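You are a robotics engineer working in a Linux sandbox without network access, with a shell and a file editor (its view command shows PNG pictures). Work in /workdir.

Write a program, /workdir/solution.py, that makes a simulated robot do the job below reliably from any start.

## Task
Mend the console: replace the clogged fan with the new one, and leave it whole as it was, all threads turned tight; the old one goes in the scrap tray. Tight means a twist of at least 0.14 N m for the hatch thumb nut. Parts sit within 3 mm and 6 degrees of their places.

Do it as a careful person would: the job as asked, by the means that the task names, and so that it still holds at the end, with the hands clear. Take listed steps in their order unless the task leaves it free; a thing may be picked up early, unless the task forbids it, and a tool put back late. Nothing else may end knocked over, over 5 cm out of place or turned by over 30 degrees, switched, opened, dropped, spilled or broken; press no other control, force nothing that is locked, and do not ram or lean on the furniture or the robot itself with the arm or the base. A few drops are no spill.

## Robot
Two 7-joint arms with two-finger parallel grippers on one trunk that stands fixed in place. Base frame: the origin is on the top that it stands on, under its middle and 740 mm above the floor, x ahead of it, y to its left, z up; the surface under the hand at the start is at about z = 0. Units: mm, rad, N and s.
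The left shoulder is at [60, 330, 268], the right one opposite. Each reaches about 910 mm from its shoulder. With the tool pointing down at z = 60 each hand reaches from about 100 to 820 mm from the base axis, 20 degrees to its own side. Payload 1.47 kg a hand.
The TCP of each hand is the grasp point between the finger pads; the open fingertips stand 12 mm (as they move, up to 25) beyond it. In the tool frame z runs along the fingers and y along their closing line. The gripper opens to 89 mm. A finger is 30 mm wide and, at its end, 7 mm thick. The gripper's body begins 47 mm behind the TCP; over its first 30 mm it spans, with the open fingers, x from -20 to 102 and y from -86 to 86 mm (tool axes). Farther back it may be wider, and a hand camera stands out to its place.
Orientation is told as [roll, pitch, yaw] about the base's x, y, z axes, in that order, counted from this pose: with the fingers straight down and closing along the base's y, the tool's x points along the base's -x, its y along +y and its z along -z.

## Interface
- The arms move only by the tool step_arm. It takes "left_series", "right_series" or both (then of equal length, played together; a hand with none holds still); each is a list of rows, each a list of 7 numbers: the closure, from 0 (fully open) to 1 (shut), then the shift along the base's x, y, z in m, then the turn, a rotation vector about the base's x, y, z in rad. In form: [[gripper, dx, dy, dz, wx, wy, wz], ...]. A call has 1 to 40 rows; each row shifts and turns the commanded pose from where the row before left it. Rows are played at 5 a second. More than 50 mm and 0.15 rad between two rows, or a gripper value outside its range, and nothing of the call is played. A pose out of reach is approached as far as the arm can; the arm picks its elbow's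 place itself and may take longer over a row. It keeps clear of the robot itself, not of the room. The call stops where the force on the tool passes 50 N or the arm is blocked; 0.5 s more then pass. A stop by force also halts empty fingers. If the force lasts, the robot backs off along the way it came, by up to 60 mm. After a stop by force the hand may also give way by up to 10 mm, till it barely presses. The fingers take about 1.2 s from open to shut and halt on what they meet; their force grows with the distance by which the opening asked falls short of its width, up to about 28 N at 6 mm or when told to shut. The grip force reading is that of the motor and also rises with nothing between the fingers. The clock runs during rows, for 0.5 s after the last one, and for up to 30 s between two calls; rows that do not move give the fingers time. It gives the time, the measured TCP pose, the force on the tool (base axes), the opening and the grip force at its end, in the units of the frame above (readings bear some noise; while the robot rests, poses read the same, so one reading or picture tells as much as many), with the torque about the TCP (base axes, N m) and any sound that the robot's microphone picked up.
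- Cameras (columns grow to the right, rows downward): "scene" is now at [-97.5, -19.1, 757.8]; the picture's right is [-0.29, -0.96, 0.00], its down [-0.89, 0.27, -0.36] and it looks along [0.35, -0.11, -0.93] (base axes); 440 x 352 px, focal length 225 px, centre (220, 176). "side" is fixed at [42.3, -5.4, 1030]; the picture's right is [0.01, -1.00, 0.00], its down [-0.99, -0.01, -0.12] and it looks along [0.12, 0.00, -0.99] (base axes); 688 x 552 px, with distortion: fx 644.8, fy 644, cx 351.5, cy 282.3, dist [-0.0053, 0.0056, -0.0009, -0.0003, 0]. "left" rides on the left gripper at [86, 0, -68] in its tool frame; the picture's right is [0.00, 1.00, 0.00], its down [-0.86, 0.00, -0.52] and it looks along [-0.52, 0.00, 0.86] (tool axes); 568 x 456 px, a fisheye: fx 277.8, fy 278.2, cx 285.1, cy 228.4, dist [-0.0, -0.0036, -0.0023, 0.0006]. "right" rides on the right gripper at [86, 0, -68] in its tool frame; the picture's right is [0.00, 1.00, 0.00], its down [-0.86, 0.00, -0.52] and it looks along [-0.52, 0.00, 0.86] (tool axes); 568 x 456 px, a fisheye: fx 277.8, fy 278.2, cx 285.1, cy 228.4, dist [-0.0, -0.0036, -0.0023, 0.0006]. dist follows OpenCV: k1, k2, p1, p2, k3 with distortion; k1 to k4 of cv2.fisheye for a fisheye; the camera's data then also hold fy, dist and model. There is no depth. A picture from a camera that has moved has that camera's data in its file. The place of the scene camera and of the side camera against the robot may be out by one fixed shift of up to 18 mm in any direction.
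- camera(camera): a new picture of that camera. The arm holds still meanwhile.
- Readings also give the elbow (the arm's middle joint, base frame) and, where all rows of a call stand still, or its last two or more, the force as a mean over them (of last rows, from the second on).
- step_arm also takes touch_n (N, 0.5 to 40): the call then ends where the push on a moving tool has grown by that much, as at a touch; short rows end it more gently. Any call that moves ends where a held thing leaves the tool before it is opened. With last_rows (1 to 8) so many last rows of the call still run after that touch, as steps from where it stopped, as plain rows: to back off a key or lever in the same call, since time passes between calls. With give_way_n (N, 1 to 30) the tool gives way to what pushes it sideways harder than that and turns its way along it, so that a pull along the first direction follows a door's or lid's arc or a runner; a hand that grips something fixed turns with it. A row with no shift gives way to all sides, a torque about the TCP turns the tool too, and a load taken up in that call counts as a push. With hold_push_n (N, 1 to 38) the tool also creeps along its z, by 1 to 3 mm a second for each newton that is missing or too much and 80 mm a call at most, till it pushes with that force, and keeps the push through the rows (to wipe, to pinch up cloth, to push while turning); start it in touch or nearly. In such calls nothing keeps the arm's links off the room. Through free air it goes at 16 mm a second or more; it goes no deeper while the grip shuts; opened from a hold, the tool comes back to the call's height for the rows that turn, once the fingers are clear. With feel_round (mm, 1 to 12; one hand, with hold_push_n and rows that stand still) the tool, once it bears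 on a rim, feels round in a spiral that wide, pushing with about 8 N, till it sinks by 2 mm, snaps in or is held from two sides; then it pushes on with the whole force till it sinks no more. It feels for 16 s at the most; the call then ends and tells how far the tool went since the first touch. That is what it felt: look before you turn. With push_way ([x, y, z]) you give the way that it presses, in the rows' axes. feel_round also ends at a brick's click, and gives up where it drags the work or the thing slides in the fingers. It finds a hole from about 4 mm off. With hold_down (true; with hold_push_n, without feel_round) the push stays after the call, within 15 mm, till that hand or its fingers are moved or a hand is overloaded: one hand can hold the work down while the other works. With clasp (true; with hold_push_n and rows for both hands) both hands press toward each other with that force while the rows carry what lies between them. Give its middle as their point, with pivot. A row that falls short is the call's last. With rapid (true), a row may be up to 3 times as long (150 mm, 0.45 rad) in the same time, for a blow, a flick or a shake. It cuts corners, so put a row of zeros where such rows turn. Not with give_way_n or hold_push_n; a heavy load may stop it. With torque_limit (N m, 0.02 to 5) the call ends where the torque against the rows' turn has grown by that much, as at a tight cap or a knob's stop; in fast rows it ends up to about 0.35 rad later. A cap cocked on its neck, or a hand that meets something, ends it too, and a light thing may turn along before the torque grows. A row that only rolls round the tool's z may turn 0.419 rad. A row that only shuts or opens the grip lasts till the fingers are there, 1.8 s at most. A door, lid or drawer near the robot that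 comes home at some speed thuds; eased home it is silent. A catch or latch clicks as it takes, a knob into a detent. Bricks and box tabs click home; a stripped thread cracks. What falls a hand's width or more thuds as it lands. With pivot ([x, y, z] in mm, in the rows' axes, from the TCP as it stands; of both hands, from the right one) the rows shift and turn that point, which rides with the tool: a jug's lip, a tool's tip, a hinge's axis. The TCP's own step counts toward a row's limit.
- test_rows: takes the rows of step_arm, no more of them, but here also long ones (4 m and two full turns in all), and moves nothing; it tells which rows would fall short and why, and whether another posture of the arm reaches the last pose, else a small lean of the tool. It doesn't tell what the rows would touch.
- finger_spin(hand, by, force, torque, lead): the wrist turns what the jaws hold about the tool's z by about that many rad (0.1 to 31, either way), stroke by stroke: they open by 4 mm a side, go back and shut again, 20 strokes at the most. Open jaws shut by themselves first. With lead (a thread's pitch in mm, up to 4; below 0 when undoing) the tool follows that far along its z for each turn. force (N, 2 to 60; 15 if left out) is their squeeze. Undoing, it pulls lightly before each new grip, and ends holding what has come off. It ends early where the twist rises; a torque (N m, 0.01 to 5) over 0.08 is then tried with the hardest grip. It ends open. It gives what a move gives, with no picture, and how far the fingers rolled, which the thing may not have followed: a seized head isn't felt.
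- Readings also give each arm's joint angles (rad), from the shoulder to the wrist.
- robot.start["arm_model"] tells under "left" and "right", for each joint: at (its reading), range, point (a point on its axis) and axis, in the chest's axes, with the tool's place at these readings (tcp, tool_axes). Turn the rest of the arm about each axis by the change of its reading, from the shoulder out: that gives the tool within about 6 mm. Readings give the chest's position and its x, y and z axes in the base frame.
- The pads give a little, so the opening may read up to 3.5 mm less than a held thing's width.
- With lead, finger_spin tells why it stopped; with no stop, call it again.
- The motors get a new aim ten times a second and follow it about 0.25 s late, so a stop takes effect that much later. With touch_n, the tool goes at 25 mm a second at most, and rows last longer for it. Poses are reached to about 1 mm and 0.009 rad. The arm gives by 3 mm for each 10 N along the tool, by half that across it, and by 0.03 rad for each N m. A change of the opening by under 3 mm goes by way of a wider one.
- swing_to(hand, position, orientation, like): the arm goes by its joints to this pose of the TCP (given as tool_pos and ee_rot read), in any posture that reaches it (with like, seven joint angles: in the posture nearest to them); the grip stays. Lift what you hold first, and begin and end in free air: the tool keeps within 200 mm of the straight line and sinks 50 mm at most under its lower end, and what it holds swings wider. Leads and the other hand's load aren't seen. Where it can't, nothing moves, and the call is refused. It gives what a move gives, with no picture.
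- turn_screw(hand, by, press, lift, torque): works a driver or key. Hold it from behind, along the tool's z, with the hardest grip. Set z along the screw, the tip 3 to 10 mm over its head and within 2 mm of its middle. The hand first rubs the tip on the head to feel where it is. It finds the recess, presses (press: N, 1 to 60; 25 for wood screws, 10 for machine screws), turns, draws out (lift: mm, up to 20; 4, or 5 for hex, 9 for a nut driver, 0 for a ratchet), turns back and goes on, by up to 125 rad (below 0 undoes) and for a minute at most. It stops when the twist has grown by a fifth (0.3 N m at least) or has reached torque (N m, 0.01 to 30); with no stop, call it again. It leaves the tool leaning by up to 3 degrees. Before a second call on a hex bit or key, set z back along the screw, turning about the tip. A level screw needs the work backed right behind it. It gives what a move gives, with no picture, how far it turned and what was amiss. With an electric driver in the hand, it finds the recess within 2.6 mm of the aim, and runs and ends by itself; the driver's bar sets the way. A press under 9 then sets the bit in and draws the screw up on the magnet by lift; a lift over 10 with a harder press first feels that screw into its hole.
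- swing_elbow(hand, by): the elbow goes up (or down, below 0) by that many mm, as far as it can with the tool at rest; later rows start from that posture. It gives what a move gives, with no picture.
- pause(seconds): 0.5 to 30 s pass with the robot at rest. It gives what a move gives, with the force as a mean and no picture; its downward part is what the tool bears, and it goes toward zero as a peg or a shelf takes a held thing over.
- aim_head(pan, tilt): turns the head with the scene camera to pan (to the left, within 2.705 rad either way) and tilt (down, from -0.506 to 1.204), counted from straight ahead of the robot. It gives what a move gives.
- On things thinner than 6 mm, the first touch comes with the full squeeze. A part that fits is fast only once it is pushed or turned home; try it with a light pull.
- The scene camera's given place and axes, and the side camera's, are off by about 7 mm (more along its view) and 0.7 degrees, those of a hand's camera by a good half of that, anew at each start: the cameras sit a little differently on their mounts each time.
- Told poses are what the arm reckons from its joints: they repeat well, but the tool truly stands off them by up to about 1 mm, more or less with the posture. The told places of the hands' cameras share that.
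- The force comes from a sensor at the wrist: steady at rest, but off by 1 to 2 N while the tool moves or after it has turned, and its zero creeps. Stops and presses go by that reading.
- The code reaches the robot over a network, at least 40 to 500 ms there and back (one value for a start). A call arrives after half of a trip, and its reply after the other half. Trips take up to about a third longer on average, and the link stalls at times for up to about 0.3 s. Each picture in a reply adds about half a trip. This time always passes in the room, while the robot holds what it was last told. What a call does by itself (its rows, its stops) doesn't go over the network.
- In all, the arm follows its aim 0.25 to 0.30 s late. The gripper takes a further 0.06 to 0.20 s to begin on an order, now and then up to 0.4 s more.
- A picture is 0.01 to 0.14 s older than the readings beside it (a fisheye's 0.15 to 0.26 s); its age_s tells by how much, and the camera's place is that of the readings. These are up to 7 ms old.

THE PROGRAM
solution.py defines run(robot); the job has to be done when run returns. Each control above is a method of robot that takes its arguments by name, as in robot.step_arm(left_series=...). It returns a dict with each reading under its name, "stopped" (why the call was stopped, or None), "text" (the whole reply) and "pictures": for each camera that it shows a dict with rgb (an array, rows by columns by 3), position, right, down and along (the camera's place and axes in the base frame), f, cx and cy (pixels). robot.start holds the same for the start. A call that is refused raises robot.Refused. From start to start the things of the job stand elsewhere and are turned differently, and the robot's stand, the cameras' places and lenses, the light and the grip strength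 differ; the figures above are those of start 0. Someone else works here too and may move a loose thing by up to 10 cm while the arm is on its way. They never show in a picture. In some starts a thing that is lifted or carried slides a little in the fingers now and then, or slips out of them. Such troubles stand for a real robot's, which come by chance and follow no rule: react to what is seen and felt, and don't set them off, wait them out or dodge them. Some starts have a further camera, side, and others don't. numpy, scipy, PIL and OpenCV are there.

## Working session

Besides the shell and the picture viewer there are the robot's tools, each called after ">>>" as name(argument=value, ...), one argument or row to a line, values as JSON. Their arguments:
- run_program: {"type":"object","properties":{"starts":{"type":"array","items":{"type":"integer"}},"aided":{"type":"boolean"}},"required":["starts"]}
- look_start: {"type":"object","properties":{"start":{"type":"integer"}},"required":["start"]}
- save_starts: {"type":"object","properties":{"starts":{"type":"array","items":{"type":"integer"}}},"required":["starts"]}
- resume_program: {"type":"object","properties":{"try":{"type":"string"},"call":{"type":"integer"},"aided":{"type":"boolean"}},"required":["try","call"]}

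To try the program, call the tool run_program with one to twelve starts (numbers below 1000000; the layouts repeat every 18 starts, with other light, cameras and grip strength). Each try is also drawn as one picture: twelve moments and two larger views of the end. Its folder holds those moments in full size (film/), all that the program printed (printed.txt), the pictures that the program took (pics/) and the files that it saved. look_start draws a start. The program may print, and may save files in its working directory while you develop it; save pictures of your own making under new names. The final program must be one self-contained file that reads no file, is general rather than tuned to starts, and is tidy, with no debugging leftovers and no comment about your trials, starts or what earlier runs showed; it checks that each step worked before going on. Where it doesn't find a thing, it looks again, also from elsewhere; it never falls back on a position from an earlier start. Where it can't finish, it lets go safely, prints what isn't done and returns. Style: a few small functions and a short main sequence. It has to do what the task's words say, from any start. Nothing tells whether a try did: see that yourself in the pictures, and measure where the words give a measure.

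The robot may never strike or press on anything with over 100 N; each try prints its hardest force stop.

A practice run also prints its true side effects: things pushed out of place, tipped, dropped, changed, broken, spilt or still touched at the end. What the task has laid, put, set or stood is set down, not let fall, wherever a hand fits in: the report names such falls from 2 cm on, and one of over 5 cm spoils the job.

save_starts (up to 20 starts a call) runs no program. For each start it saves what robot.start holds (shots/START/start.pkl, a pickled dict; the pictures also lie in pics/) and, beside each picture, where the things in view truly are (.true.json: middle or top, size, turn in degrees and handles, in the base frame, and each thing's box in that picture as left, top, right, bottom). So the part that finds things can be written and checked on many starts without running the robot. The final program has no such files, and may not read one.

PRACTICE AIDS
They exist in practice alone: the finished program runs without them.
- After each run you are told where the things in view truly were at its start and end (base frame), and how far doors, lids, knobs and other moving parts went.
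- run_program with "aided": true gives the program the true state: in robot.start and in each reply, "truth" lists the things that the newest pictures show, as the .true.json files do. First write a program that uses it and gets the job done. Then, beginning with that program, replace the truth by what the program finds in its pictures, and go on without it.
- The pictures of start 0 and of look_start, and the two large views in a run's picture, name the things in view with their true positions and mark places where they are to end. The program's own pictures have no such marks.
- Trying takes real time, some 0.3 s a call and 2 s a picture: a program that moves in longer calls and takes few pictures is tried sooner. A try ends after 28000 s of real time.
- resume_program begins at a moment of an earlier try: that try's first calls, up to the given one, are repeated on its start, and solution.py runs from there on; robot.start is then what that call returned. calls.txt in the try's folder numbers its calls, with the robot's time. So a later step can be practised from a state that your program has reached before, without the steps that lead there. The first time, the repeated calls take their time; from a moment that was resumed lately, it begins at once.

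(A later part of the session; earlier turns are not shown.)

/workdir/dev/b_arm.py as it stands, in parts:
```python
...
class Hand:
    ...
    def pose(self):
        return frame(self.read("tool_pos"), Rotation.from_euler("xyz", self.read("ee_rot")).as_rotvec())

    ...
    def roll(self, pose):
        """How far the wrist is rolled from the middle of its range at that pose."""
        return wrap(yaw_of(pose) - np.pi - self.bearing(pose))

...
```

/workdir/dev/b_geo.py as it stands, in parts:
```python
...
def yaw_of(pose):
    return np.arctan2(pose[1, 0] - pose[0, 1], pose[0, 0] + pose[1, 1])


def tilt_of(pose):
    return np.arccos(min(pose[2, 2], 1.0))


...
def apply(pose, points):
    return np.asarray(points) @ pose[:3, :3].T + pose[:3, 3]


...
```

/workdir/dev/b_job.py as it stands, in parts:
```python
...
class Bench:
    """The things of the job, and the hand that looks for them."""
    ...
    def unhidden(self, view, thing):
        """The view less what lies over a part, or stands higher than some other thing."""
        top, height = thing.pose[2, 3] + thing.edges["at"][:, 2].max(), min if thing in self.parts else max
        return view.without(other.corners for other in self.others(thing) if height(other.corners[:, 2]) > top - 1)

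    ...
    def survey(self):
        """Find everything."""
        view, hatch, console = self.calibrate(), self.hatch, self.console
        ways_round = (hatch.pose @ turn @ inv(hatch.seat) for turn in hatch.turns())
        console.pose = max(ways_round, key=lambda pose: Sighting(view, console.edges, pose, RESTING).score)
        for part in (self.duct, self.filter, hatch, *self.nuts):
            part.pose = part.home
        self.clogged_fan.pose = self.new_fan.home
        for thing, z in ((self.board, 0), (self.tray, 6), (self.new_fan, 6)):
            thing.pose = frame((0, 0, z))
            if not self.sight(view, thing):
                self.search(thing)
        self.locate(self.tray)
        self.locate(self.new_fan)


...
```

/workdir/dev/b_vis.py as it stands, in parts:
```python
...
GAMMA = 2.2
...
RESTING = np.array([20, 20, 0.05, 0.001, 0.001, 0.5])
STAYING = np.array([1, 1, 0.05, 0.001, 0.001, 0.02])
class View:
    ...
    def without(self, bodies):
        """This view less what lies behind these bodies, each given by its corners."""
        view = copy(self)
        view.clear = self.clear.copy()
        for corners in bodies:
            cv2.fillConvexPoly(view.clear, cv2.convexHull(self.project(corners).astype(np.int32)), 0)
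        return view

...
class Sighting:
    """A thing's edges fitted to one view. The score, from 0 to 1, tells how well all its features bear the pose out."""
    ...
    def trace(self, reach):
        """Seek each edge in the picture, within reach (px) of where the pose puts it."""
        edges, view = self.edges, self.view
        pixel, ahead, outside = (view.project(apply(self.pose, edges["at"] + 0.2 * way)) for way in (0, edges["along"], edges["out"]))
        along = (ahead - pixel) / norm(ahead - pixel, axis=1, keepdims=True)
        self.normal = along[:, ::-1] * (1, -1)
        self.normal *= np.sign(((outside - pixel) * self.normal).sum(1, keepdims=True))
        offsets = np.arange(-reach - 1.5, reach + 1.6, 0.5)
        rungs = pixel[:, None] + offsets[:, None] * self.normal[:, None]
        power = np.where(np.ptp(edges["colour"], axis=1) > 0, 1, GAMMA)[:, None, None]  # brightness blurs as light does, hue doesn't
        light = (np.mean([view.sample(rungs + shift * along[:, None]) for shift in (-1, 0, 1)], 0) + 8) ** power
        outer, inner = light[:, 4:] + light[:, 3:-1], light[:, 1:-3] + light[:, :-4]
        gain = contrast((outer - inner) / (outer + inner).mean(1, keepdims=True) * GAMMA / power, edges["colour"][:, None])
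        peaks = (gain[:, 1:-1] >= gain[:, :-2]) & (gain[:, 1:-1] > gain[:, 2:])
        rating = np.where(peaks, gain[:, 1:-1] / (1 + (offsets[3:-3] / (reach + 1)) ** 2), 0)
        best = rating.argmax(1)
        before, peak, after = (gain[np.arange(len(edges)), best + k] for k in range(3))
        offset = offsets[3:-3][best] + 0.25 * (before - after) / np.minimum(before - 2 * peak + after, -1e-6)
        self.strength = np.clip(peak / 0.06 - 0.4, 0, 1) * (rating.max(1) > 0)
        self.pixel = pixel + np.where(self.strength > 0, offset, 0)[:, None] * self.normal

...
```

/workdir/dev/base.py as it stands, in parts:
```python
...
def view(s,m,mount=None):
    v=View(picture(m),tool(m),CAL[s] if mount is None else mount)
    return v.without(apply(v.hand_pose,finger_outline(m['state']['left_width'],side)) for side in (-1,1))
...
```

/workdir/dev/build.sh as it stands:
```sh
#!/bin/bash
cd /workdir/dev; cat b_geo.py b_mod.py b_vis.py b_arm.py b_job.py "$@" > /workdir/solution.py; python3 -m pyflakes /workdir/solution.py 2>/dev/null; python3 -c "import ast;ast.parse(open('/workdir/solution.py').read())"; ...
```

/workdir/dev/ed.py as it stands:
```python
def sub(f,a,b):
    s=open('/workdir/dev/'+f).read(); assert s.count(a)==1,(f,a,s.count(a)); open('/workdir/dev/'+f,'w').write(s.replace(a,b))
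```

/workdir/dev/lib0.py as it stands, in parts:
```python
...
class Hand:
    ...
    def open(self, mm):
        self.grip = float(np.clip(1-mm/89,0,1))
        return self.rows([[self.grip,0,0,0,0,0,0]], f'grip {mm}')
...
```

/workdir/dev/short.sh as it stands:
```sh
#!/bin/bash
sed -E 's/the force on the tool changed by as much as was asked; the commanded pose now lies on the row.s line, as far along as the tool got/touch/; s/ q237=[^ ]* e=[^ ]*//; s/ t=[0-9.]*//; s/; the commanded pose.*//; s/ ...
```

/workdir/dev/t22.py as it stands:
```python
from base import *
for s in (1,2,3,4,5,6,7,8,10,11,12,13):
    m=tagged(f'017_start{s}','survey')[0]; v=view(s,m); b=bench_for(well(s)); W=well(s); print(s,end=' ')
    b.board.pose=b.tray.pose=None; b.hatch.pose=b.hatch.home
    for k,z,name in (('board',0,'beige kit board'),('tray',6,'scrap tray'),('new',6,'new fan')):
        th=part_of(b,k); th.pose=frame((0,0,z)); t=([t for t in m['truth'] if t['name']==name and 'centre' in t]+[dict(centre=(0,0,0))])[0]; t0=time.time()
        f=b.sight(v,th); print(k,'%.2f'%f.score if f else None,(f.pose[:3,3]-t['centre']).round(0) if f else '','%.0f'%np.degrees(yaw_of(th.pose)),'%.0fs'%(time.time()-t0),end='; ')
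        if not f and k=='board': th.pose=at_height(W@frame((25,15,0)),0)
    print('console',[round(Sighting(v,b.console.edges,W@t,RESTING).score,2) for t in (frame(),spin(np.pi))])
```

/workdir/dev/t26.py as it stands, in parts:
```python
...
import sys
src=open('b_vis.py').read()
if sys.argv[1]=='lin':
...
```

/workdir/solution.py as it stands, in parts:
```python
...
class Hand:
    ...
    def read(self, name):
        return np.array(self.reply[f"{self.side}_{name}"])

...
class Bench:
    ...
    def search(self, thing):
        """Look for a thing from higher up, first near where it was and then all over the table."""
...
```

```bash
cd /workdir/dev; python3 - <<'E'
from ed import sub
sub('b_vis.py','''        power = np.where(np.ptp(edges["colour"], axis=1) > 0, 1, GAMMA)[:, None, None]  # brightness blurs as light does, hue doesn't
''','''        is_hue = edges["colour"].any(1) & (edges["colour"].sum(1) == 0)
        power = np.where(is_hue, 1, GAMMA)[:, None, None]  # brightness is blurred as linear light, hue as it is stored
''')
sub('b_job.py','''        console.pose = max(ways_round, key=lambda pose: Sighting(view, console.edges, pose, RESTING).score)
''','''        console.pose = max(ways_round, key=lambda pose: Sighting(view.without([hatch.corners]), console.edges, pose, RESTING).score)
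''')
sub('t22.py','Sighting(v,b.console.edges','Sighting(v.without([b.hatch.corners]),b.console.edges')
E
timeout 500 python3 -u t22.py; ls /workdir/runs/ | tail -20; ls /workdir/runs/019_start10 | head -20; cat /workdir/runs/019_start10/printed.txt | head
```

```text
1 board 0.80 [-0. -0. -3.] 0 4s; tray 0.96 [ 257. -176.    6.] -0 1s; new 0.94 [ 4. -0. -3.] -19 8s; console [np.float64(0.76), np.float64(0.17)]
2 board 0.81 [-1. -1. -3.] -0 4s; tray 0.87 [ -3.  40. -14.] 0 1s; new 0.95 [ 0. -1. -7.] -35 8s; console [np.float64(0.71), np.float64(0.2)]
3 board 0.87 [ 1. -1. -3.] 0 4s; tray 0.96 [ -0.  -1. -14.] 1 1s; new 0.94 [ 2. -0. -7.] 19 8s; console [np.float64(0.73), np.float64(0.16)]
4 board 0.81 [-0.  0. -3.] 0 4s; tray 0.96 [ -1.  -0. -14.] 0 1s; new 0.95 [-0.  0. -7.] 29 8s; console [np.float64(0.57), np.float64(0.17)]
5 board 0.84 [ 0.  0. -3.] 0 4s; tray 0.93 [ -0.  -1. -14.] 1 1s; new 0.95 [ 0.  1. -6.] 9 8s; console [np.float64(0.56), np.float64(0.2)]
6 board 0.91 [-1. -0. -3.] 0 4s; tray 0.92 [ -0.  -3. -14.] -0 1s; new 0.83 [-1.  0. -6.] -1 8s; console [np.float64(0.77), np.float64(0.26)]
7 board 0.78 [-0. -1. -3.] 0 4s; tray 0.85 [ -2.  42. -14.] 1 1s; new 0.94 [ 1. -0. -7.] -31 8s; console [np.float64(0.78), np.float64(0.21)]
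8 board 0.83 [ 0.  0. -3.] 0 4s; tray 0.96 [  0.   0. -14.] 0 1s; new 0.95 [-0.  1. -7.] -45 8s; console [np.float64(0.74), np.float64(0.17)]
10 board 0.85 [ 0. -1. -3.] 0 4s; tray 0.96 [  0.  -1. -14.] 0 1s; new 0.94 [ 0.  0. -7.] -7 8s; console [np.float64(0.88), np.float64(0.18)]
11 board 0.84 [ 1. -1. -3.] 0 4s; tray 0.96 [  1.  -1. -14.] 0 1s; new 0.95 [ 1. -0. -7.] 34 8s; console [np.float64(0.79), np.float64(0.16)]
12 board 0.85 [-0. -1. -3.] -0 4s; tray 0.96 [ 256. -177.    6.] -0 1s; new 0.94 [ 0. -1. -6.] -20 8s; console [np.float64(0.59), np.float64(0.18)]
13 board 0.83 [-0. -0. -3.] -0 4s; tray 0.96 [ -2.  -1. -14.] 0 1s; new 0.94 [ 0.  0. -6.] -13 8s; console [np.float64(0.73), np.float64(0.18)]
012_start9
013_start0
014_start0
015_start0
016_start0
017_start1
017_start10
017_start11
017_start12
017_start13
017_start2
017_start3
017_start4
017_start5
017_start6
017_start7
017_start8
018_start10
019_start0
019_start10
calls.txt
film
film.png
log.txt
meta.jsonl
pics
printed.txt
solution.py
Trying again: the clogged fan has slid in the fingers.
Trying again: the clogged fan has slid in the fingers.
Trying again: the clogged fan has slid in the fingers.
Trying again: the air duct has slid in the fingers.
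Trying again: the arm was stopped: stopped in row 12 (left hand): the held thing left the tool; the commanded pose is now the measured one.
Trying again: the dust filter does not sit right.
Trying again: the hatch did not go down onto its place.
Trying again: the console does not stay put.
Trying again: the console does not stay put.
Trying again: the hatch does not sit right.
```

```bash
cd /workdir/dev; cat > logwrap.py <<'E'


# ---- dev only ----
import time as _time, traceback as _tb, builtins as _bi, json as _json
_log = open('log.txt', 'w')
_G = {}
def log(*a):
    _log.write(' '.join(str(x) for x in a) + '\n'); _log.flush()
def print(*a):
    log('PRINT', *a); _bi.print(*a)
def _brief(r, hand):
    keys = [('t', 'time_s')] + [(a, hand + k) for a, k in (('p', '_tool_pos'), ('r', '_ee_rot'), ('F', '_contact_force'), ('T', '_ft_torque'), ('w', '_width'))]
    s = ' '.join(f"{a}={r.get(k)}".replace(', ', ',') for a, k in keys)
    q = r.get(hand + '_joint angles')
    if q: s += f' q237={q[1]:.1f},{q[2]:.1f},{q[6]:.1f} e=' + ','.join('%.0f' % v for v in r[hand + '_elbow'])
    extra = [l for l in r['text'].split('\n') if l and not l.startswith(('time_s', 'left_', 'right_', 'chest', 'head pan', 'left joints', 'right joints'))]
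    return s + (' | ' + ' / '.join(extra) if extra else '')
class _TimeUp(Exception): pass
class _Proxy:
    def __init__(s, robot): s._r = robot; s.start = robot.start; s.Refused = robot.Refused; s.n = 0; s.last = robot.start; s.tag = ''; s.pic = 0
    def __getattr__(s, name):
        def call(**kw):
            s.n += 1
            if s.last['time_s'] > 2700: raise _TimeUp()
            r = getattr(s._r, name)(**kw)
            hand = 'right' if 'right_series' in kw or kw.get('hand') == 'right' else 'left'
            opts = {k: v for k, v in kw.items() if not k.endswith('_series') and k != 'hand'}
            if name == 'camera':
                log(f'#{s.n} PIC {s.pic}'); s.pic += 1
                b = _G.get('bench'); _G['truth'] = r.get('truth')
                extra = {'mount': b.hand.mount.tolist(), 'poses': [None if t.pose is None else t.pose.tolist() for t in (b.board, b.tray, b.console, *b.parts)],
                         'held': b.held and b.parts.index(b.held), 'hold': None if b.hold is None else b.hold.tolist()} if b else {}
                with open('meta.jsonl', 'a') as f:
                    f.write(_json.dumps({'n': s.n, 'state': {k: v for k, v in s.last.items() if k.startswith('left_')}, 'truth': r.get('truth'), 'tag': s.tag, **extra}) + '\n')
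            elif name == 'test_rows':
                log(f'#{s.n} test', r['text'][:150].replace('\n', ' '))
            else:
                s.last = r
                rows = kw.get(hand + '_series')
                d = f"{len(rows)}r c{rows[-1][0]:.2f} d={np.round(np.sum(rows, 0)[1:4] * 1000, 1).tolist()}".replace(', ', ',') if rows else name
                log(f'#{s.n}', hand[0], d, opts or '', _brief(r, hand))
            return r
        return call
_run = run
def run(robot):
    p = _Proxy(robot)
    try:
        _run(p)
    except _TimeUp:
        print('TIME UP')
    except Exception:
        log(_tb.format_exc()); raise
    log('END', p.last['time_s'], 'pics', p.pic, 'cpu', _time.process_time())
def _wrap(cls, name, show):
    f = getattr(cls, name) if isinstance(cls, type) else cls[name]
    def g(*a, **k):
        t = _time.process_time(); r = f(*a, **k)
        try: s = show(a, r)
        except Exception as e: s = repr(e)
        log('   >', name, s, '%.1fs' % (_time.process_time() - t)); return r
    if isinstance(cls, type): setattr(cls, name, g)
    else: cls[name] = g
def _p(p): return 'None' if p is None else '[%.1f %.1f %.1f] yaw %.1f tilt %.1f' % (*p[:3, 3], np.degrees(yaw_of(p)), np.degrees(tilt_of(p)))
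_NAMES = {'thumb nut': 'hatch thumb nut', 'hatch': 'service hatch', 'air duct': 'orange air duct'}
def _true(th):
    if not _G.get('truth') or th.pose is None: return ''
    c = [t for t in _G['truth'] if t['name'] == _NAMES.get(th.name, th.name) and 'centre' in t]
    if not c: return 'TRUE -'
    mid = apply(th.pose, (0, 0, max(b[2] for b in th.blocks) / 2))
    t = min(c, key=lambda t: norm(mid - t['centre']))
    return 'TRUE %s yaw %s tilt %s ERR %.1f' % (t['centre'], t.get('yaw'), t.get('tilt'), norm(mid - t['centre']))
_init = Bench.__init__
def _binit(s, hand): _init(s, hand); _G['bench'] = s
Bench.__init__ = _binit
_wrap(Bench, 'sight', lambda a, r: f'{a[2].name} ' + (f'{r.score:.2f} {_p(r.pose)}' if r else 'NOT SEEN ' + _true(a[2])))
_wrap(Bench, 'locate', lambda a, r: f'{a[1].name} {_p(a[1].pose)} {_true(a[1])}')
_confirm = Bench.confirm
def _conf(s, view, thing):
    f = Sighting(s.unhidden(view, thing), thing.edges, thing.pose, STAYING)
    log('   > confirm', thing.name, '%.2f' % f.score, 'moved', (f.pose - thing.pose)[:2, 3].round(1), _true(thing)); _confirm(s, view, thing)
Bench.confirm = _conf
_wrap(globals(), 'merge', lambda a, r: _p(r))
_wrap(globals(), 'fit_mount', lambda a, r: '%s res %.2f' % (_p(inv(a[2]) @ r[0]), r[2]))
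_wrap(globals(), 'plan_grasp', lambda a, r: f'{_p(r)} roll {a[0].hand.roll(r):.2f}')
_wrap(globals(), 'first_workable', lambda a, r: _p(r))
_wrap(globals(), 'measure_hold', lambda a, r: _p(a[0].hold) + ' ' + _true(a[0].held))
_wrap(globals(), 'best_of', lambda a, r: '%.2f' % r.score)
_wrap(globals(), 'line_up', lambda a, r: _p(r))
_wrap(globals(), 'is_home', lambda a, r: f'{a[1].name} {r} {_p(inv(a[1].home) @ a[1].pose)}')
_persist = persist
def persist(bench, step, *things):
    log('=== STEP', step.__name__, *[t.name for t in things], 't', bench.hand.reply['time_s']); bench.hand.robot.tag = ' '.join([step.__name__] + [t.name for t in things]); return _persist(bench, step, *things)
E
./build.sh logwrap.py
```

```text
999 /workdir/solution.py
```

```bash
cd /workdir/dev; cat > undefined.py <<'E'
import ast,builtins,sys,symtable,re
src=open('/workdir/solution.py').read()
top=symtable.symtable(src,'s','exec'); g={s.get_name() for s in top.get_symbols() if s.is_assigned() or s.is_imported() or s.is_namespace()}
used=set()
def walk(t):
    for s in t.get_symbols():
        if s.is_referenced() and (s.is_global() or t is top):
            used.add(s.get_name())
            if s.get_name() not in g and not hasattr(builtins,s.get_name()): print('undefined',s.get_name(),t.get_name())
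    for c in t.get_children(): walk(c)
walk(top); print('unused',g-used)
tree=ast.parse(src)
for c in [n for n in tree.body if isinstance(n,ast.ClassDef)]:
    for f in [n for n in c.body if isinstance(n,ast.FunctionDef)]:
        if not f.name.startswith('__') and not re.search(r'\.'+f.name+r'\b',src): print('unused method',c.name,f.name)
print('longest',max(map(len,src.split('\n'))))
E
python3 undefined.py; cd /tmp && python3 -c "
import importlib.util,sys
exec(open('/workdir/solution.py').read())
print('ok')"; rm -f /tmp/log.txt
```

```text
unused set()
longest 210
ok
```

>>> run_program(
  starts=[18,19,21,25,27,28,29,32,33,34,20,24],
  aided=true,
)

```text
start 18: the program ran to its end; ended at 1216 s after 612 calls; force stops 0; side effects: none; picture: runs/020_start18/film.png
truly, at the start (base frame, mm): new fan middle [123.0, 210.0, 11.0], turned -8.0 degrees; service hatch middle [237.0, 45.0, 83.0], turned -90.0 degrees; hatch thumb nut middle [237.0, 120.0, 85.0], turned -90.0 degrees; hatch thumb nut middle [237.0, -30.0, 85.0], turned -90.0 degrees; scrap tray top [207.0, -225.0, 10.0], turned -90.0 degrees; console leaflet middle [524.0, 101.0, 133.0], turned -94.0 degrees; insulating tape middle [610.0, -260.0, 10.0], turned -90.0 degrees; game console middle [237.0, 15.0, 47.0], turned -90.0 degrees; beige kit board middle [262.0, 60.0, 3.0], turned -90.0 degrees; scrap tray middle [207.0, -225.0, 20.0], turned -90.0 degrees; mug middle [580.0, -400.0, 48.0], turned -50.0 degrees
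truly, at the end (base frame, mm): new fan middle [122.0, 210.0, 11.0], turned -8.0 degrees; dust filter middle [312.0, -171.0, 12.0], turned -90.0 degrees; service hatch middle [283.0, 238.0, 16.0], turned 0.0 degrees; orange air duct middle [321.0, -252.0, 14.0], turned -90.0 degrees; hatch thumb nut middle [281.0, -81.0, 83.0], turned 40.0 degrees; hatch thumb nut middle [231.0, -82.0, 83.0], turned -39.0 degrees; clogged fan middle [302.0, 359.0, 14.0], turned -90.0 degrees; scrap tray top [207.0, -225.0, 10.0], turned -90.0 degrees; scrap tray middle [207.0, -225.0, 20.0], turned -90.0 degrees; game console middle [237.0, 15.0, 47.0], turned -90.0 degrees; beige kit board middle [262.0, 60.0, 3.0], turned -90.0 degrees; mug middle [580.0, -400.0, 48.0], turned -50.0 degrees
Trying again: the scrap tray could not be made out clearly.
Trying again: the scrap tray could not be made out clearly.
Trying again: the scrap tray could not be made out clearly.
Trying again: the hand can't get at the place of the clogged fan.
Trying again: the scrap tray could not be made out clearly.
Trying again: the scrap tray could not be made out clearly.
Trying again: the scrap tray could not be made out clearly.
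Trying again: the scrap tray could not be made out clearly.
Stopped, as it went wrong too often. Not done: put the clogged fan in its place; put the new fan in its place; put the air duct in its place; put the dust filter in its place; put the hatch in its place; put the thumb nut in its place; put the thumb nut in its place; see that the clogged fan is still in the tray.

start 19: the program ran to its end; ended at 1526 s after 659 calls; force stops 0; side effects: none; picture: runs/020_start19/film.png
truly, at the start (base frame, mm): new fan middle [182.0, 248.0, 12.0], turned 160.0 degrees; service hatch middle [287.0, 95.0, 83.0], turned -90.0 degrees; hatch thumb nut middle [287.0, 170.0, 85.0], turned -90.0 degrees; hatch thumb nut middle [287.0, 20.0, 85.0], turned -90.0 degrees; scrap tray top [257.0, -175.0, 10.0], turned -90.0 degrees; console leaflet middle [571.0, 190.0, 133.0], turned -92.0 degrees; game console middle [287.0, 65.0, 47.0], turned -90.0 degrees; beige kit board middle [312.0, 110.0, 3.0], turned -90.0 degrees; scrap tray middle [257.0, -175.0, 20.0], turned -90.0 degrees; insulating tape middle [660.0, -210.0, 10.0], turned -90.0 degrees
truly, at the end (base frame, mm): new fan middle [182.0, 248.0, 12.0], turned 160.0 degrees; service hatch middle [287.0, 95.0, 83.0], turned -90.0 degrees; hatch thumb nut middle [287.0, 170.0, 85.0], turned -90.0 degrees; hatch thumb nut middle [287.0, 20.0, 85.0], turned -90.0 degrees; scrap tray top [257.0, -175.0, 10.0], turned -90.0 degrees; scrap tray middle [257.0, -175.0, 20.0], turned -90.0 degrees; mug middle [630.0, -350.0, 48.0], turned -50.0 degrees; insulating tape middle [660.0, -210.0, 10.0], turned -90.0 degrees; game console middle [287.0, 65.0, 47.0], turned -90.0 degrees
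Trying again: the scrap tray could not be made out clearly.
Trying again: the scrap tray could not be made out clearly.
Trying again: the scrap tray could not be made out clearly.
Trying again: the scrap tray could not be made out clearly.
Trying again: the scrap tray could not be made out clearly.
Trying again: the scrap tray could not be made out clearly.
Trying again: the scrap tray could not be made out clearly.
Stopped, as it went wrong too often. Not done: find the console, the tray and the new fan; take off the thumb nut; take off the thumb nut; take off the hatch; take off the dust filter; take off the air duct; put the clogged fan in its place; put the new fan in its place; put the air duct in its place; put the dust filter in its place; put the hatch in its place; put the thumb nut in its place; put the thumb nut in its place; see that the clogged fan is still in the tray.

start 21: the program ran to its end; ended at 993 s after 602 calls; force stops 0; side effects: none; picture: runs/020_start21/film.png
truly, at the start (base frame, mm): new fan middle [66.0, 197.0, 8.0], turned -161.0 degrees; service hatch middle [237.0, 45.0, 83.0], turned -90.0 degrees; hatch thumb nut middle [237.0, 120.0, 85.0], turned -90.0 degrees; hatch thumb nut middle [237.0, -30.0, 85.0], turned -90.0 degrees; scrap tray top [207.0, -225.0, 10.0], turned -90.0 degrees; console leaflet middle [537.0, 7.0, 133.0], turned -95.0 degrees; insulating tape middle [610.0, -260.0, 10.0], turned -90.0 degrees; game console middle [237.0, 15.0, 47.0], turned -90.0 degrees; beige kit board middle [262.0, 60.0, 3.0], turned -90.0 degrees; scrap tray middle [207.0, -225.0, 20.0], turned -90.0 degrees; mug middle [580.0, -400.0, 48.0], turned -50.0 degrees
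truly, at the end (base frame, mm): new fan middle [66.0, 197.0, 8.0], turned -161.0 degrees; service hatch middle [237.0, 45.0, 83.0], turned -90.0 degrees; hatch thumb nut middle [237.0, 120.0, 85.0], turned -90.0 degrees; hatch thumb nut middle [237.0, -30.0, 85.0], turned -90.0 degrees; scrap tray top [207.0, -225.0, 10.0], turned -90.0 degrees; scrap tray middle [207.0, -225.0, 20.0], turned -90.0 degrees; game console middle [237.0, 15.0, 47.0], turned -90.0 degrees; beige kit board middle [262.0, 60.0, 3.0], turned -90.0 degrees; console leaflet middle [537.0, 7.0, 133.0], turned -95.0 degrees; mug middle [580.0, -400.0, 48.0], turned -50.0 degrees; insulating tape middle [610.0, -260.0, 10.0], turned -90.0 degrees
Trying again: the scrap tray could not be made out clearly.
Trying again: the scrap tray could not be made out clearly.
Trying again: the scrap tray could not be made out clearly.
Trying again: the scrap tray could not be made out clearly.
Trying again: the scrap tray could not be made out clearly.
Trying again: the scrap tray could not be made out clearly.
Trying again: the scrap tray could not be made out clearly.
Stopped, as it went wrong too often. Not done: find the console, the tray and the new fan; take off the thumb nut; take off the thumb nut; take off the hatch; take off the dust filter; take off the air duct; put the clogged fan in its place; put the new fan in its place; put the air duct in its place; put the dust filter in its place; put the hatch in its place; put the thumb nut in its place; put the thumb nut in its place; see that the clogged fan is still in the tray.

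start 25: the program ran to its end; ended at 986 s after 485 calls; force stops 0; side effects: none; picture: runs/020_start25/film.png
truly, at the start (base frame, mm): new fan middle [199.0, 243.0, 14.0], turned -121.0 degrees; service hatch middle [287.0, -5.0, 83.0], turned -90.0 degrees; hatch thumb nut middle [287.0, 70.0, 85.0], turned -90.0 degrees; hatch thumb nut middle [287.0, -80.0, 85.0], turned -90.0 degrees; scrap tray top [257.0, -275.0, 10.0], turned -90.0 degrees; console leaflet middle [577.0, 131.0, 133.0], turned -81.0 degrees; scrap tray middle [257.0, -275.0, 20.0], turned -90.0 degrees; game console middle [287.0, -35.0, 47.0], turned -90.0 degrees; beige kit board middle [312.0, 10.0, 3.0], turned -90.0 degrees; insulating tape middle [660.0, -310.0, 10.0], turned -90.0 degrees; mug middle [630.0, -450.0, 48.0], turned -50.0 degrees
truly, at the end (base frame, mm): new fan middle [199.0, 243.0, 14.0], turned -121.0 degrees; service hatch middle [287.0, -5.0, 83.0], turned -90.0 degrees; hatch thumb nut middle [287.0, 70.0, 85.0], turned -90.0 degrees; hatch thumb nut middle [287.0, -80.0, 85.0], turned -90.0 degrees; scrap tray top [257.0, -275.0, 10.0], turned -90.0 degrees; scrap tray middle [257.0, -275.0, 20.0], turned -90.0 degrees; game console middle [287.0, -35.0, 47.0], turned -90.0 degrees; beige kit board middle [312.0, 10.0, 3.0], turned -90.0 degrees; mug middle [630.0, -450.0, 48.0], turned -50.0 degrees
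Trying again: the scrap tray could not be made out clearly.
Trying again: the scrap tray could not be made out clearly.
Trying again: the scrap tray could not be made out clearly.
Trying again: the scrap tray could not be made out clearly.
Trying again: the scrap tray could not be made out clearly.
Trying again: the scrap tray could not be made out clearly.
Trying again: the scrap tray could not be made out clearly.
Stopped, as it went wrong too often. Not done: find the console, the tray and the new fan; take off the thumb nut; take off the thumb nut; take off the hatch; take off the dust filter; take off the air duct; put the clogged fan in its place; put the new fan in its place; put the air duct in its place; put the dust filter in its place; put the hatch in its place; put the thumb nut in its place; put the thumb nut in its place; see that the clogged fan is still in the tray.

start 27: the program ran to its end; ended at 2183 s after 811 calls; force stops 0; side effects: none; picture: runs/020_start27/film.png
truly, at the start (base frame, mm): new fan middle [182.0, 228.0, 12.0], turned -177.0 degrees; service hatch middle [287.0, -5.0, 83.0], turned -90.0 degrees; hatch thumb nut middle [287.0, 70.0, 85.0], turned -90.0 degrees; hatch thumb nut middle [287.0, -80.0, 85.0], turned -90.0 degrees; scrap tray top [257.0, -275.0, 10.0], turned -90.0 degrees; game console middle [287.0, -35.0, 47.0], turned -90.0 degrees; scrap tray middle [257.0, -275.0, 20.0], turned -90.0 degrees; beige kit board middle [312.0, 10.0, 3.0], turned -90.0 degrees; console leaflet middle [579.0, 27.0, 133.0], turned -81.0 degrees
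truly, at the end (base frame, mm): new fan middle [287.0, -5.0, 42.0], turned 180.0 degrees; service hatch middle [286.0, -5.0, 83.0], turned -90.0 degrees; hatch thumb nut middle [287.0, 70.0, 85.0], turned 50.0 degrees; hatch thumb nut middle [286.0, -80.0, 85.0], turned -151.0 degrees; clogged fan middle [259.0, -274.0, 18.0], turned -90.0 degrees; scrap tray top [257.0, -275.0, 10.0], turned -90.0 degrees; game console middle [286.0, -35.0, 47.0], turned -90.0 degrees; beige kit board middle [312.0, 10.0, 3.0], turned -90.0 degrees; console leaflet middle [579.0, 27.0, 133.0], turned -81.0 degrees; scrap tray middle [257.0, -275.0, 20.0], turned -90.0 degrees; mug middle [630.0, -450.0, 48.0], turned -50.0 degrees
Trying again: the scrap tray could not be made out clearly.
Trying again: the scrap tray is no longer where it was.
Trying again: the scrap tray is no longer where it was.
Trying again: the scrap tray could not be made out clearly.
Trying again: the scrap tray could not be made out clearly.
Trying again: the scrap tray could not be made out clearly.
The console is mended.

start 28: the program ran to its end; ended at 1601 s after 418 calls; force stops 0; side effects: none; picture: runs/020_start28/film.png
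truly, at the start (base frame, mm): new fan middle [262.0, 239.0, 14.0], turned -97.0 degrees; service hatch middle [237.0, 45.0, 83.0], turned -90.0 degrees; hatch thumb nut middle [237.0, 120.0, 85.0], turned -90.0 degrees; hatch thumb nut middle [237.0, -30.0, 85.0], turned -90.0 degrees; scrap tray top [207.0, -225.0, 10.0], turned -90.0 degrees; console leaflet middle [537.0, 82.0, 133.0], turned -98.0 degrees; insulating tape middle [610.0, -260.0, 10.0], turned -90.0 degrees; game console middle [237.0, 15.0, 47.0], turned -90.0 degrees; beige kit board middle [262.0, 60.0, 3.0], turned -90.0 degrees; scrap tray middle [207.0, -225.0, 20.0], turned -90.0 degrees; mug middle [580.0, -400.0, 48.0], turned -50.0 degrees
truly, at the end (base frame, mm): new fan middle [236.0, 45.0, 42.0], turned -90.0 degrees; service hatch middle [236.0, 46.0, 83.0], turned -90.0 degrees; hatch thumb nut middle [236.0, 121.0, 85.0], turned 76.0 degrees; hatch thumb nut middle [236.0, -29.0, 85.0], turned 124.0 degrees; clogged fan middle [208.0, -226.0, 18.0], turned -90.0 degrees; scrap tray top [207.0, -225.0, 10.0], turned -90.0 degrees; game console middle [236.0, 16.0, 47.0], turned -90.0 degrees; beige kit board middle [262.0, 60.0, 3.0], turned -90.0 degrees; console leaflet middle [537.0, 82.0, 133.0], turned -98.0 degrees; mug middle [580.0, -400.0, 48.0], turned -50.0 degrees; scrap tray middle [207.0, -225.0, 20.0], turned -90.0 degrees
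Trying again: the scrap tray could not be made out clearly.
The console is mended.

start 29: the program ran to its end; ended at 2374 s after 1024 calls; force stops 0; side effects: none; picture: runs/020_start29/film.png
truly, at the start (base frame, mm): new fan middle [191.0, 273.0, 14.0], turned 124.0 degrees; service hatch middle [237.0, 45.0, 83.0], turned -90.0 degrees; hatch thumb nut middle [237.0, 120.0, 85.0], turned -90.0 degrees; hatch thumb nut middle [237.0, -30.0, 85.0], turned -90.0 degrees; scrap tray top [207.0, -225.0, 10.0], turned -90.0 degrees; console leaflet middle [537.0, 55.0, 133.0], turned -94.0 degrees; insulating tape middle [610.0, -260.0, 10.0], turned -90.0 degrees; game console middle [237.0, 15.0, 47.0], turned -90.0 degrees; mug middle [580.0, -400.0, 48.0], turned -50.0 degrees; beige kit board middle [262.0, 60.0, 3.0], turned -90.0 degrees; scrap tray middle [207.0, -225.0, 20.0], turned -90.0 degrees
truly, at the end (base frame, mm): new fan middle [238.0, 45.0, 42.0], turned 90.0 degrees; service hatch middle [238.0, 45.0, 83.0], turned -90.0 degrees; hatch thumb nut middle [237.0, 120.0, 85.0], turned 86.0 degrees; hatch thumb nut middle [237.0, -30.0, 85.0], turned 155.0 degrees; clogged fan middle [209.0, -229.0, 18.0], turned -90.0 degrees; scrap tray top [207.0, -225.0, 10.0], turned -90.0 degrees; game console middle [237.0, 15.0, 47.0], turned -90.0 degrees; beige kit board middle [262.0, 60.0, 3.0], turned -90.0 degrees; console leaflet middle [537.0, 55.0, 133.0], turned -94.0 degrees; mug middle [580.0, -400.0, 48.0], turned -50.0 degrees; scrap tray middle [207.0, -225.0, 20.0], turned -90.0 degrees
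Trying again: the scrap tray could not be made out clearly.
Trying again: the scrap tray could not be made out clearly.
Trying again: the scrap tray could not be made out clearly.
Trying again: the scrap tray could not be made out clearly.
Trying again: the scrap tray could not be made out clearly.
Trying again: the scrap tray could not be made out clearly.
Trying again: the scrap tray could not be made out clearly.
Trying again: the scrap tray could not be made out clearly.
Trying again: the scrap tray could not be made out clearly.
Trying again: the scrap tray could not be made out clearly.
The console is mended.

start 32: the program ran to its end; ended at 972 s after 526 calls; force stops 0; side effects: none; picture: runs/020_start32/film.png
truly, at the start (base frame, mm): new fan middle [210.0, 262.0, 14.0], turned -3.0 degrees; service hatch middle [237.0, 45.0, 83.0], turned -90.0 degrees; hatch thumb nut middle [237.0, 120.0, 85.0], turned -90.0 degrees; hatch thumb nut middle [237.0, -30.0, 85.0], turned -90.0 degrees; scrap tray top [207.0, -225.0, 10.0], turned -90.0 degrees; console leaflet middle [509.0, 36.0, 133.0], turned -90.0 degrees; game console middle [237.0, 15.0, 47.0], turned -90.0 degrees; beige kit board middle [262.0, 60.0, 3.0], turned -90.0 degrees; scrap tray middle [207.0, -225.0, 20.0], turned -90.0 degrees; insulating tape middle [610.0, -260.0, 10.0], turned -90.0 degrees
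truly, at the end (base frame, mm): new fan middle [210.0, 262.0, 14.0], turned -3.0 degrees; service hatch middle [237.0, 45.0, 83.0], turned -90.0 degrees; hatch thumb nut middle [237.0, 120.0, 85.0], turned -90.0 degrees; hatch thumb nut middle [237.0, -30.0, 85.0], turned -90.0 degrees; scrap tray top [207.0, -225.0, 10.0], turned -90.0 degrees; console leaflet middle [509.0, 36.0, 133.0], turned -90.0 degrees; game console middle [237.0, 15.0, 47.0], turned -90.0 degrees; beige kit board middle [262.0, 60.0, 3.0], turned -90.0 degrees; mug middle [580.0, -400.0, 48.0], turned -50.0 degrees; scrap tray middle [207.0, -225.0, 20.0], turned -90.0 degrees
Trying again: the scrap tray could not be made out clearly.
Trying again: the scrap tray could not be made out clearly.
Trying again: the scrap tray could not be made out clearly.
Trying again: the scrap tray could not be made out clearly.
Trying again: the scrap tray could not be made out clearly.
Trying again: the scrap tray could not be made out clearly.
Trying again: the scrap tray could not be made out clearly.
Stopped, as it went wrong too often. Not done: find the console, the tray and the new fan; take off the thumb nut; take off the thumb nut; take off the hatch; take off the dust filter; take off the air duct; put the clogged fan in its place; put the new fan in its place; put the air duct in its place; put the dust filter in its place; put the hatch in its place; put the thumb nut in its place; put the thumb nut in its place; see that the clogged fan is still in the tray.

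start 33: the program ran to its end; ended at 1600 s after 758 calls; force stops 0; side effects: none; picture: runs/020_start33/film.png
truly, at the start (base frame, mm): new fan middle [147.0, 224.0, 14.0], turned 177.0 degrees; service hatch middle [237.0, 45.0, 83.0], turned -90.0 degrees; hatch thumb nut middle [237.0, 120.0, 85.0], turned -90.0 degrees; hatch thumb nut middle [237.0, -30.0, 85.0], turned -90.0 degrees; scrap tray top [207.0, -225.0, 10.0], turned -90.0 degrees; game console middle [237.0, 15.0, 47.0], turned -90.0 degrees; console leaflet middle [540.0, 169.0, 133.0], turned -97.0 degrees; scrap tray middle [207.0, -225.0, 20.0], turned -90.0 degrees; beige kit board middle [262.0, 60.0, 3.0], turned -90.0 degrees; insulating tape middle [610.0, -260.0, 10.0], turned -90.0 degrees; mug middle [580.0, -400.0, 48.0], turned -50.0 degrees
truly, at the end (base frame, mm): new fan middle [147.0, 224.0, 14.0], turned 177.0 degrees; dust filter middle [312.0, -171.0, 12.0], turned -90.0 degrees; service hatch middle [292.0, 260.0, 16.0], turned -90.0 degrees; orange air duct middle [321.0, -250.0, 14.0], turned -90.0 degrees; hatch thumb nut middle [291.0, -69.0, 83.0], turned 104.0 degrees; hatch thumb nut middle [241.0, -80.0, 83.0], turned 59.0 degrees; clogged fan middle [292.0, 399.0, 14.0], turned -90.0 degrees; scrap tray top [207.0, -225.0, 10.0], turned -90.0 degrees; console leaflet middle [540.0, 169.0, 133.0], turned -97.0 degrees; beige kit board middle [262.0, 60.0, 3.0], turned -90.0 degrees; game console middle [237.0, 15.0, 47.0], turned -90.0 degrees; mug middle [580.0, -400.0, 48.0], turned -50.0 degrees; scrap tray middle [207.0, -225.0, 20.0], turned -90.0 degrees
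Trying again: the scrap tray could not be made out clearly.
Trying again: the scrap tray could not be made out clearly.
Trying again: the scrap tray could not be made out clearly.
Trying again: the hand can't get at the place of the clogged fan.
Trying again: the hand can't get at the place of the clogged fan.
Trying again: the hand can't get at the place of the clogged fan.
Trying again: the hand can't get at the place of the clogged fan.
Trying again: the hand can't get at the place of the clogged fan.
Trying again: the hand can't get at the place of the clogged fan.
Stopped, as it went wrong too often. Not done: put the clogged fan in its place; put the new fan in its place; put the air duct in its place; put the dust filter in its place; put the hatch in its place; put the thumb nut in its place; put the thumb nut in its place; see that the clogged fan is still in the tray.

start 34: the program ran to its end; ended at 1498 s after 593 calls; force stops 0; side effects: none; picture: runs/020_start34/film.png
truly, at the start (base frame, mm): new fan middle [282.0, 195.0, 14.0], turned -112.0 degrees; service hatch middle [237.0, 45.0, 83.0], turned -90.0 degrees; hatch thumb nut middle [237.0, 120.0, 85.0], turned -90.0 degrees; hatch thumb nut middle [237.0, -30.0, 85.0], turned -90.0 degrees; scrap tray top [207.0, -225.0, 10.0], turned -90.0 degrees; console leaflet middle [541.0, 32.0, 133.0], turned -98.0 degrees; game console middle [237.0, 15.0, 47.0], turned -90.0 degrees; beige kit board middle [262.0, 60.0, 3.0], turned -90.0 degrees; scrap tray middle [207.0, -225.0, 20.0], turned -90.0 degrees; insulating tape middle [610.0, -260.0, 10.0], turned -90.0 degrees
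truly, at the end (base frame, mm): new fan middle [282.0, 195.0, 14.0], turned -112.0 degrees; dust filter middle [322.0, -170.0, 12.0], turned -90.0 degrees; service hatch middle [301.0, 340.0, 16.0], turned -90.0 degrees; orange air duct middle [321.0, -250.0, 14.0], turned -90.0 degrees; hatch thumb nut middle [292.0, -81.0, 83.0], turned 30.0 degrees; hatch thumb nut middle [240.0, -80.0, 83.0], turned 50.0 degrees; clogged fan middle [237.0, 45.0, 42.0], turned -90.0 degrees; scrap tray top [207.0, -225.0, 10.0], turned -90.0 degrees; scrap tray middle [207.0, -225.0, 20.0], turned -90.0 degrees; game console middle [237.0, 15.0, 47.0], turned -90.0 degrees; beige kit board middle [262.0, 60.0, 3.0], turned -90.0 degrees; mug middle [580.0, -400.0, 48.0], turned -50.0 degrees; console leaflet middle [541.0, 32.0, 133.0], turned -98.0 degrees; insulating tape middle [610.0, -260.0, 10.0], turned -90.0 degrees
Trying again: the scrap tray could not be made out clearly.
Trying again: the scrap tray could not be made out clearly.
Trying again: the scrap tray could not be made out clearly.
Trying again: the scrap tray could not be made out clearly.
Trying again: the scrap tray could not be made out clearly.
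Trying again: the scrap tray could not be made out clearly.
Trying again: the scrap tray could not be made out clearly.
Trying again: the scrap tray could not be made out clearly.
Trying again: the scrap tray could not be made out clearly.
Stopped, as it went wrong too often. Not done: put the clogged fan in its place; put the new fan in its place; put the air duct in its place; put the dust filter in its place; put the hatch in its place; put the thumb nut in its place; put the thumb nut in its place; see that the clogged fan is still in the tray.

start 20: the program ran to its end; ended at 1679 s after 768 calls; force stops 0; side effects: none; picture: runs/020_start20/film.png
truly, at the start (base frame, mm): new fan middle [215.0, 225.0, 14.0], turned -34.0 degrees; service hatch middle [287.0, -5.0, 83.0], turned -90.0 degrees; hatch thumb nut middle [287.0, 70.0, 85.0], turned -90.0 degrees; hatch thumb nut middle [287.0, -80.0, 85.0], turned -90.0 degrees; scrap tray top [257.0, -275.0, 10.0], turned -90.0 degrees; console leaflet middle [570.0, -13.0, 133.0], turned -87.0 degrees; beige kit board middle [312.0, 10.0, 3.0], turned -90.0 degrees; game console middle [287.0, -35.0, 47.0], turned -90.0 degrees; scrap tray middle [257.0, -275.0, 20.0], turned -90.0 degrees
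truly, at the end (base frame, mm): new fan middle [215.0, 225.0, 14.0], turned -34.0 degrees; service hatch middle [287.0, -5.0, 83.0], turned -90.0 degrees; hatch thumb nut middle [287.0, 70.0, 85.0], turned -90.0 degrees; hatch thumb nut middle [287.0, -80.0, 85.0], turned -90.0 degrees; scrap tray top [257.0, -275.0, 10.0], turned -90.0 degrees; game console middle [287.0, -35.0, 47.0], turned -90.0 degrees; beige kit board middle [312.0, 10.0, 3.0], turned -90.0 degrees; scrap tray middle [257.0, -275.0, 20.0], turned -90.0 degrees; console leaflet middle [570.0, -13.0, 133.0], turned -87.0 degrees; mug middle [630.0, -450.0, 48.0], turned -50.0 degrees
Trying again: the scrap tray could not be made out clearly.
Trying again: the scrap tray could not be made out clearly.
Trying again: the scrap tray could not be made out clearly.
Trying again: the scrap tray could not be made out clearly.
Trying again: the scrap tray could not be made out clearly.
Trying again: the scrap tray could not be made out clearly.
Trying again: the scrap tray could not be made out clearly.
Stopped, as it went wrong too often. Not done: find the console, the tray and the new fan; take off the thumb nut; take off the thumb nut; take off the hatch; take off the dust filter; take off the air duct; put the clogged fan in its place; put the new fan in its place; put the air duct in its place; put the dust filter in its place; put the hatch in its place; put the thumb nut in its place; put the thumb nut in its place; see that the clogged fan is still in the tray.

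start 24: the program ran to its end; ended at 1406 s after 604 calls; force stops 0; side effects: none; picture: runs/020_start24/film.png
truly, at the start (base frame, mm): new fan middle [356.0, 287.0, 14.0], turned 179.0 degrees; service hatch middle [287.0, 145.0, 83.0], turned -90.0 degrees; hatch thumb nut middle [287.0, 220.0, 85.0], turned -90.0 degrees; hatch thumb nut middle [287.0, 70.0, 85.0], turned -90.0 degrees; scrap tray top [257.0, -125.0, 10.0], turned -90.0 degrees; console leaflet middle [575.0, 104.0, 133.0], turned -88.0 degrees; game console middle [287.0, 115.0, 47.0], turned -90.0 degrees; beige kit board middle [312.0, 160.0, 3.0], turned -90.0 degrees; scrap tray middle [257.0, -125.0, 20.0], turned -90.0 degrees; insulating tape middle [660.0, -160.0, 10.0], turned -90.0 degrees
truly, at the end (base frame, mm): new fan middle [356.0, 287.0, 14.0], turned 179.0 degrees; service hatch middle [287.0, 145.0, 83.0], turned -90.0 degrees; hatch thumb nut middle [287.0, 220.0, 85.0], turned -90.0 degrees; hatch thumb nut middle [287.0, 70.0, 85.0], turned -90.0 degrees; scrap tray top [257.0, -125.0, 10.0], turned -90.0 degrees; scrap tray middle [257.0, -125.0, 20.0], turned -90.0 degrees; game console middle [287.0, 115.0, 47.0], turned -90.0 degrees; beige kit board middle [312.0, 160.0, 3.0], turned -90.0 degrees; console leaflet middle [575.0, 104.0, 133.0], turned -88.0 degrees; mug middle [630.0, -300.0, 48.0], turned -50.0 degrees; insulating tape middle [660.0, -160.0, 10.0], turned -90.0 degrees
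Trying again: the scrap tray could not be made out clearly.
Trying again: the scrap tray could not be made out clearly.
Trying again: the scrap tray could not be made out clearly.
Trying again: the scrap tray could not be made out clearly.
Trying again: the scrap tray could not be made out clearly.
Trying again: the scrap tray could not be made out clearly.
Trying again: the scrap tray could not be made out clearly.
Stopped, as it went wrong too often. Not done: find the console, the tray and the new fan; take off the thumb nut; take off the thumb nut; take off the hatch; take off the dust filter; take off the air duct; put the clogged fan in its place; put the new fan in its place; put the air duct in its place; put the dust filter in its place; put the hatch in its place; put the thumb nut in its place; put the thumb nut in its place; see that the clogged fan is still in the tray.
```

```bash
cd /workdir/runs; ls -d 020*; ../dev/short.sh 020_start24/log.txt | grep -v '^#.* l ' | head -70
```

```text
020_start18
020_start19
020_start20
020_start21
020_start24
020_start25
020_start27
020_start28
020_start29
020_start32
020_start33
020_start34
#1 r 18r c0.00 d=[-193.0,-521.0,-78.5]  p=[270.0,-539.4,299.9] r=[-0.002,0.0,-1.998] F=[-0.2,0.6,0.5] T=[-0.05,-0.1,0.0] w=88.8
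#2 r swing_elbow {'by': 200} p=[270.0,-539.2,299.8] r=[-0.002,0.0,-1.998] F=[-0.2,0.4,0.7] T=[-0.02,-0.09,0.0] w=88.8 | right hand out of reach, approached as far as the arm can: row 1
=== STEP survey t 0.0
#4 PIC 0
   > sight hatch 0.95 [288.7 142.7 74.7] yaw -90.0 tilt 0.2 4.1s
#6 PIC 1
   > sight hatch 0.97 [286.8 142.6 75.0] yaw -90.1 tilt 0.1 0.0s
#9 PIC 2
   > sight hatch 0.96 [285.3 146.7 75.2] yaw -90.0 tilt 0.3 0.2s
#11 PIC 3
   > sight hatch 0.96 [286.8 143.0 75.0] yaw -90.0 tilt 0.1 0.2s
#13 PIC 4
   > sight hatch 0.97 [287.5 142.9 75.6] yaw -90.0 tilt 0.3 0.0s
#16 PIC 5
   > sight hatch 0.97 [289.6 145.9 75.1] yaw -90.0 tilt 0.4 0.0s
   > fit_mount [-1.6 0.5 1.7] yaw -0.2 tilt 0.1 res 0.11 0.1s
   > sight board 0.95 [311.6 160.3 -0.0] yaw -0.1 tilt 0.1 4.6s
   > sight scrap tray NOT SEEN TRUE [257.0, -125.0, 20.0] yaw -90.0 tilt 0 ERR 285.8 1.0s
#18 PIC 6
   > sight scrap tray NOT SEEN TRUE [257.0, -125.0, 20.0] yaw -90.0 tilt 0 ERR 285.8 0.8s
#21 PIC 7
   > sight scrap tray 0.96 [256.3 -125.9 6.0] yaw 0.2 tilt 0.0 0.9s
   > sight new fan 0.85 [356.1 287.5 5.7] yaw -1.4 tilt 0.1 9.0s
#23 PIC 8
   > sight scrap tray NOT SEEN TRUE [257.0, -125.0, 20.0] yaw -90.0 tilt 0 ERR 1.2 0.7s
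#25 PIC 9
   > sight scrap tray NOT SEEN TRUE [257.0, -125.0, 20.0] yaw -90.0 tilt 0 ERR 1.2 0.8s
#27 PIC 10
   > sight scrap tray NOT SEEN TRUE [257.0, -125.0, 20.0] yaw -90.0 tilt 0 ERR 1.2 0.7s
#29 PIC 11
   > sight scrap tray 0.54 [256.6 -123.0 6.0] yaw -0.1 tilt 0.0 0.6s
#31 PIC 12
   > sight scrap tray NOT SEEN TRUE [257.0, -125.0, 20.0] yaw -90.0 tilt 0 ERR 2.0 0.6s
#33 PIC 13
   > sight scrap tray NOT SEEN TRUE [257.0, -125.0, 20.0] yaw -90.0 tilt 0 ERR 2.0 0.8s
#35 PIC 14
   > sight scrap tray NOT SEEN TRUE [257.0, -125.0, 20.0] yaw -90.0 tilt 0 ERR 2.0 0.7s
#37 PIC 15
   > sight scrap tray 0.58 [256.7 -122.9 6.0] yaw -0.0 tilt 0.0 0.6s
#39 PIC 16
   > sight scrap tray NOT SEEN TRUE [257.0, -125.0, 20.0] yaw -90.0 tilt 0 ERR 2.1 0.7s
#41 PIC 17
   > sight scrap tray NOT SEEN TRUE [257.0, -125.0, 20.0] yaw -90.0 tilt 0 ERR 2.1 0.6s
#43 PIC 18
   > sight scrap tray NOT SEEN TRUE [257.0, -125.0, 20.0] yaw -90.0 tilt 0 ERR 2.1 0.7s
#45 PIC 19
   > sight scrap tray 0.72 [256.8 -122.9 6.1] yaw 0.0 tilt 0.1 0.0s
#47 PIC 20
   > sight scrap tray 0.52 [259.0 -125.1 6.1] yaw -0.1 tilt 0.1 0.7s
#49 PIC 21
   > sight scrap tray NOT SEEN TRUE [257.0, -125.0, 20.0] yaw -90.0 tilt 0 ERR 2.0 0.7s
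#51 PIC 22
   > sight scrap tray NOT SEEN TRUE [257.0, -125.0, 20.0] yaw -90.0 tilt 0 ERR 2.0 0.7s
#53 PIC 23
   > sight scrap tray NOT SEEN TRUE [257.0, -125.0, 20.0] yaw -90.0 tilt 0 ERR 2.0 0.6s
#55 PIC 24
   > sight scrap tray 0.77 [256.7 -122.9 6.1] yaw 0.0 tilt 0.1 0.1s
#57 PIC 25
   > sight scrap tray 0.51 [256.5 -125.5 6.1] yaw 0.1 tilt 0.1 0.7s
#59 PIC 26
   > sight scrap tray NOT SEEN TRUE [257.0, -125.0, 20.0] yaw -90.0 tilt 0 ERR 0.7 0.7s
#61 PIC 27
   > sight scrap tray NOT SEEN TRUE [257.0, -125.0, 20.0] yaw -90.0 tilt 0 ERR 0.7 0.7s
#63 PIC 28
   > sight scrap tray NOT SEEN TRUE [257.0, -125.0, 20.0] yaw -90.0 tilt 0 ERR 0.7 0.6s
#65 PIC 29
   > sight scrap tray NOT SEEN TRUE [257.0, -125.0, 20.0] yaw -90.0 tilt 0 ERR 0.7 0.7s
#67 PIC 30
   > sight scrap tray NOT SEEN TRUE [257.0, -125.0, 20.0] yaw -90.0 tilt 0 ERR 0.7 0.6s
#69 PIC 31
```

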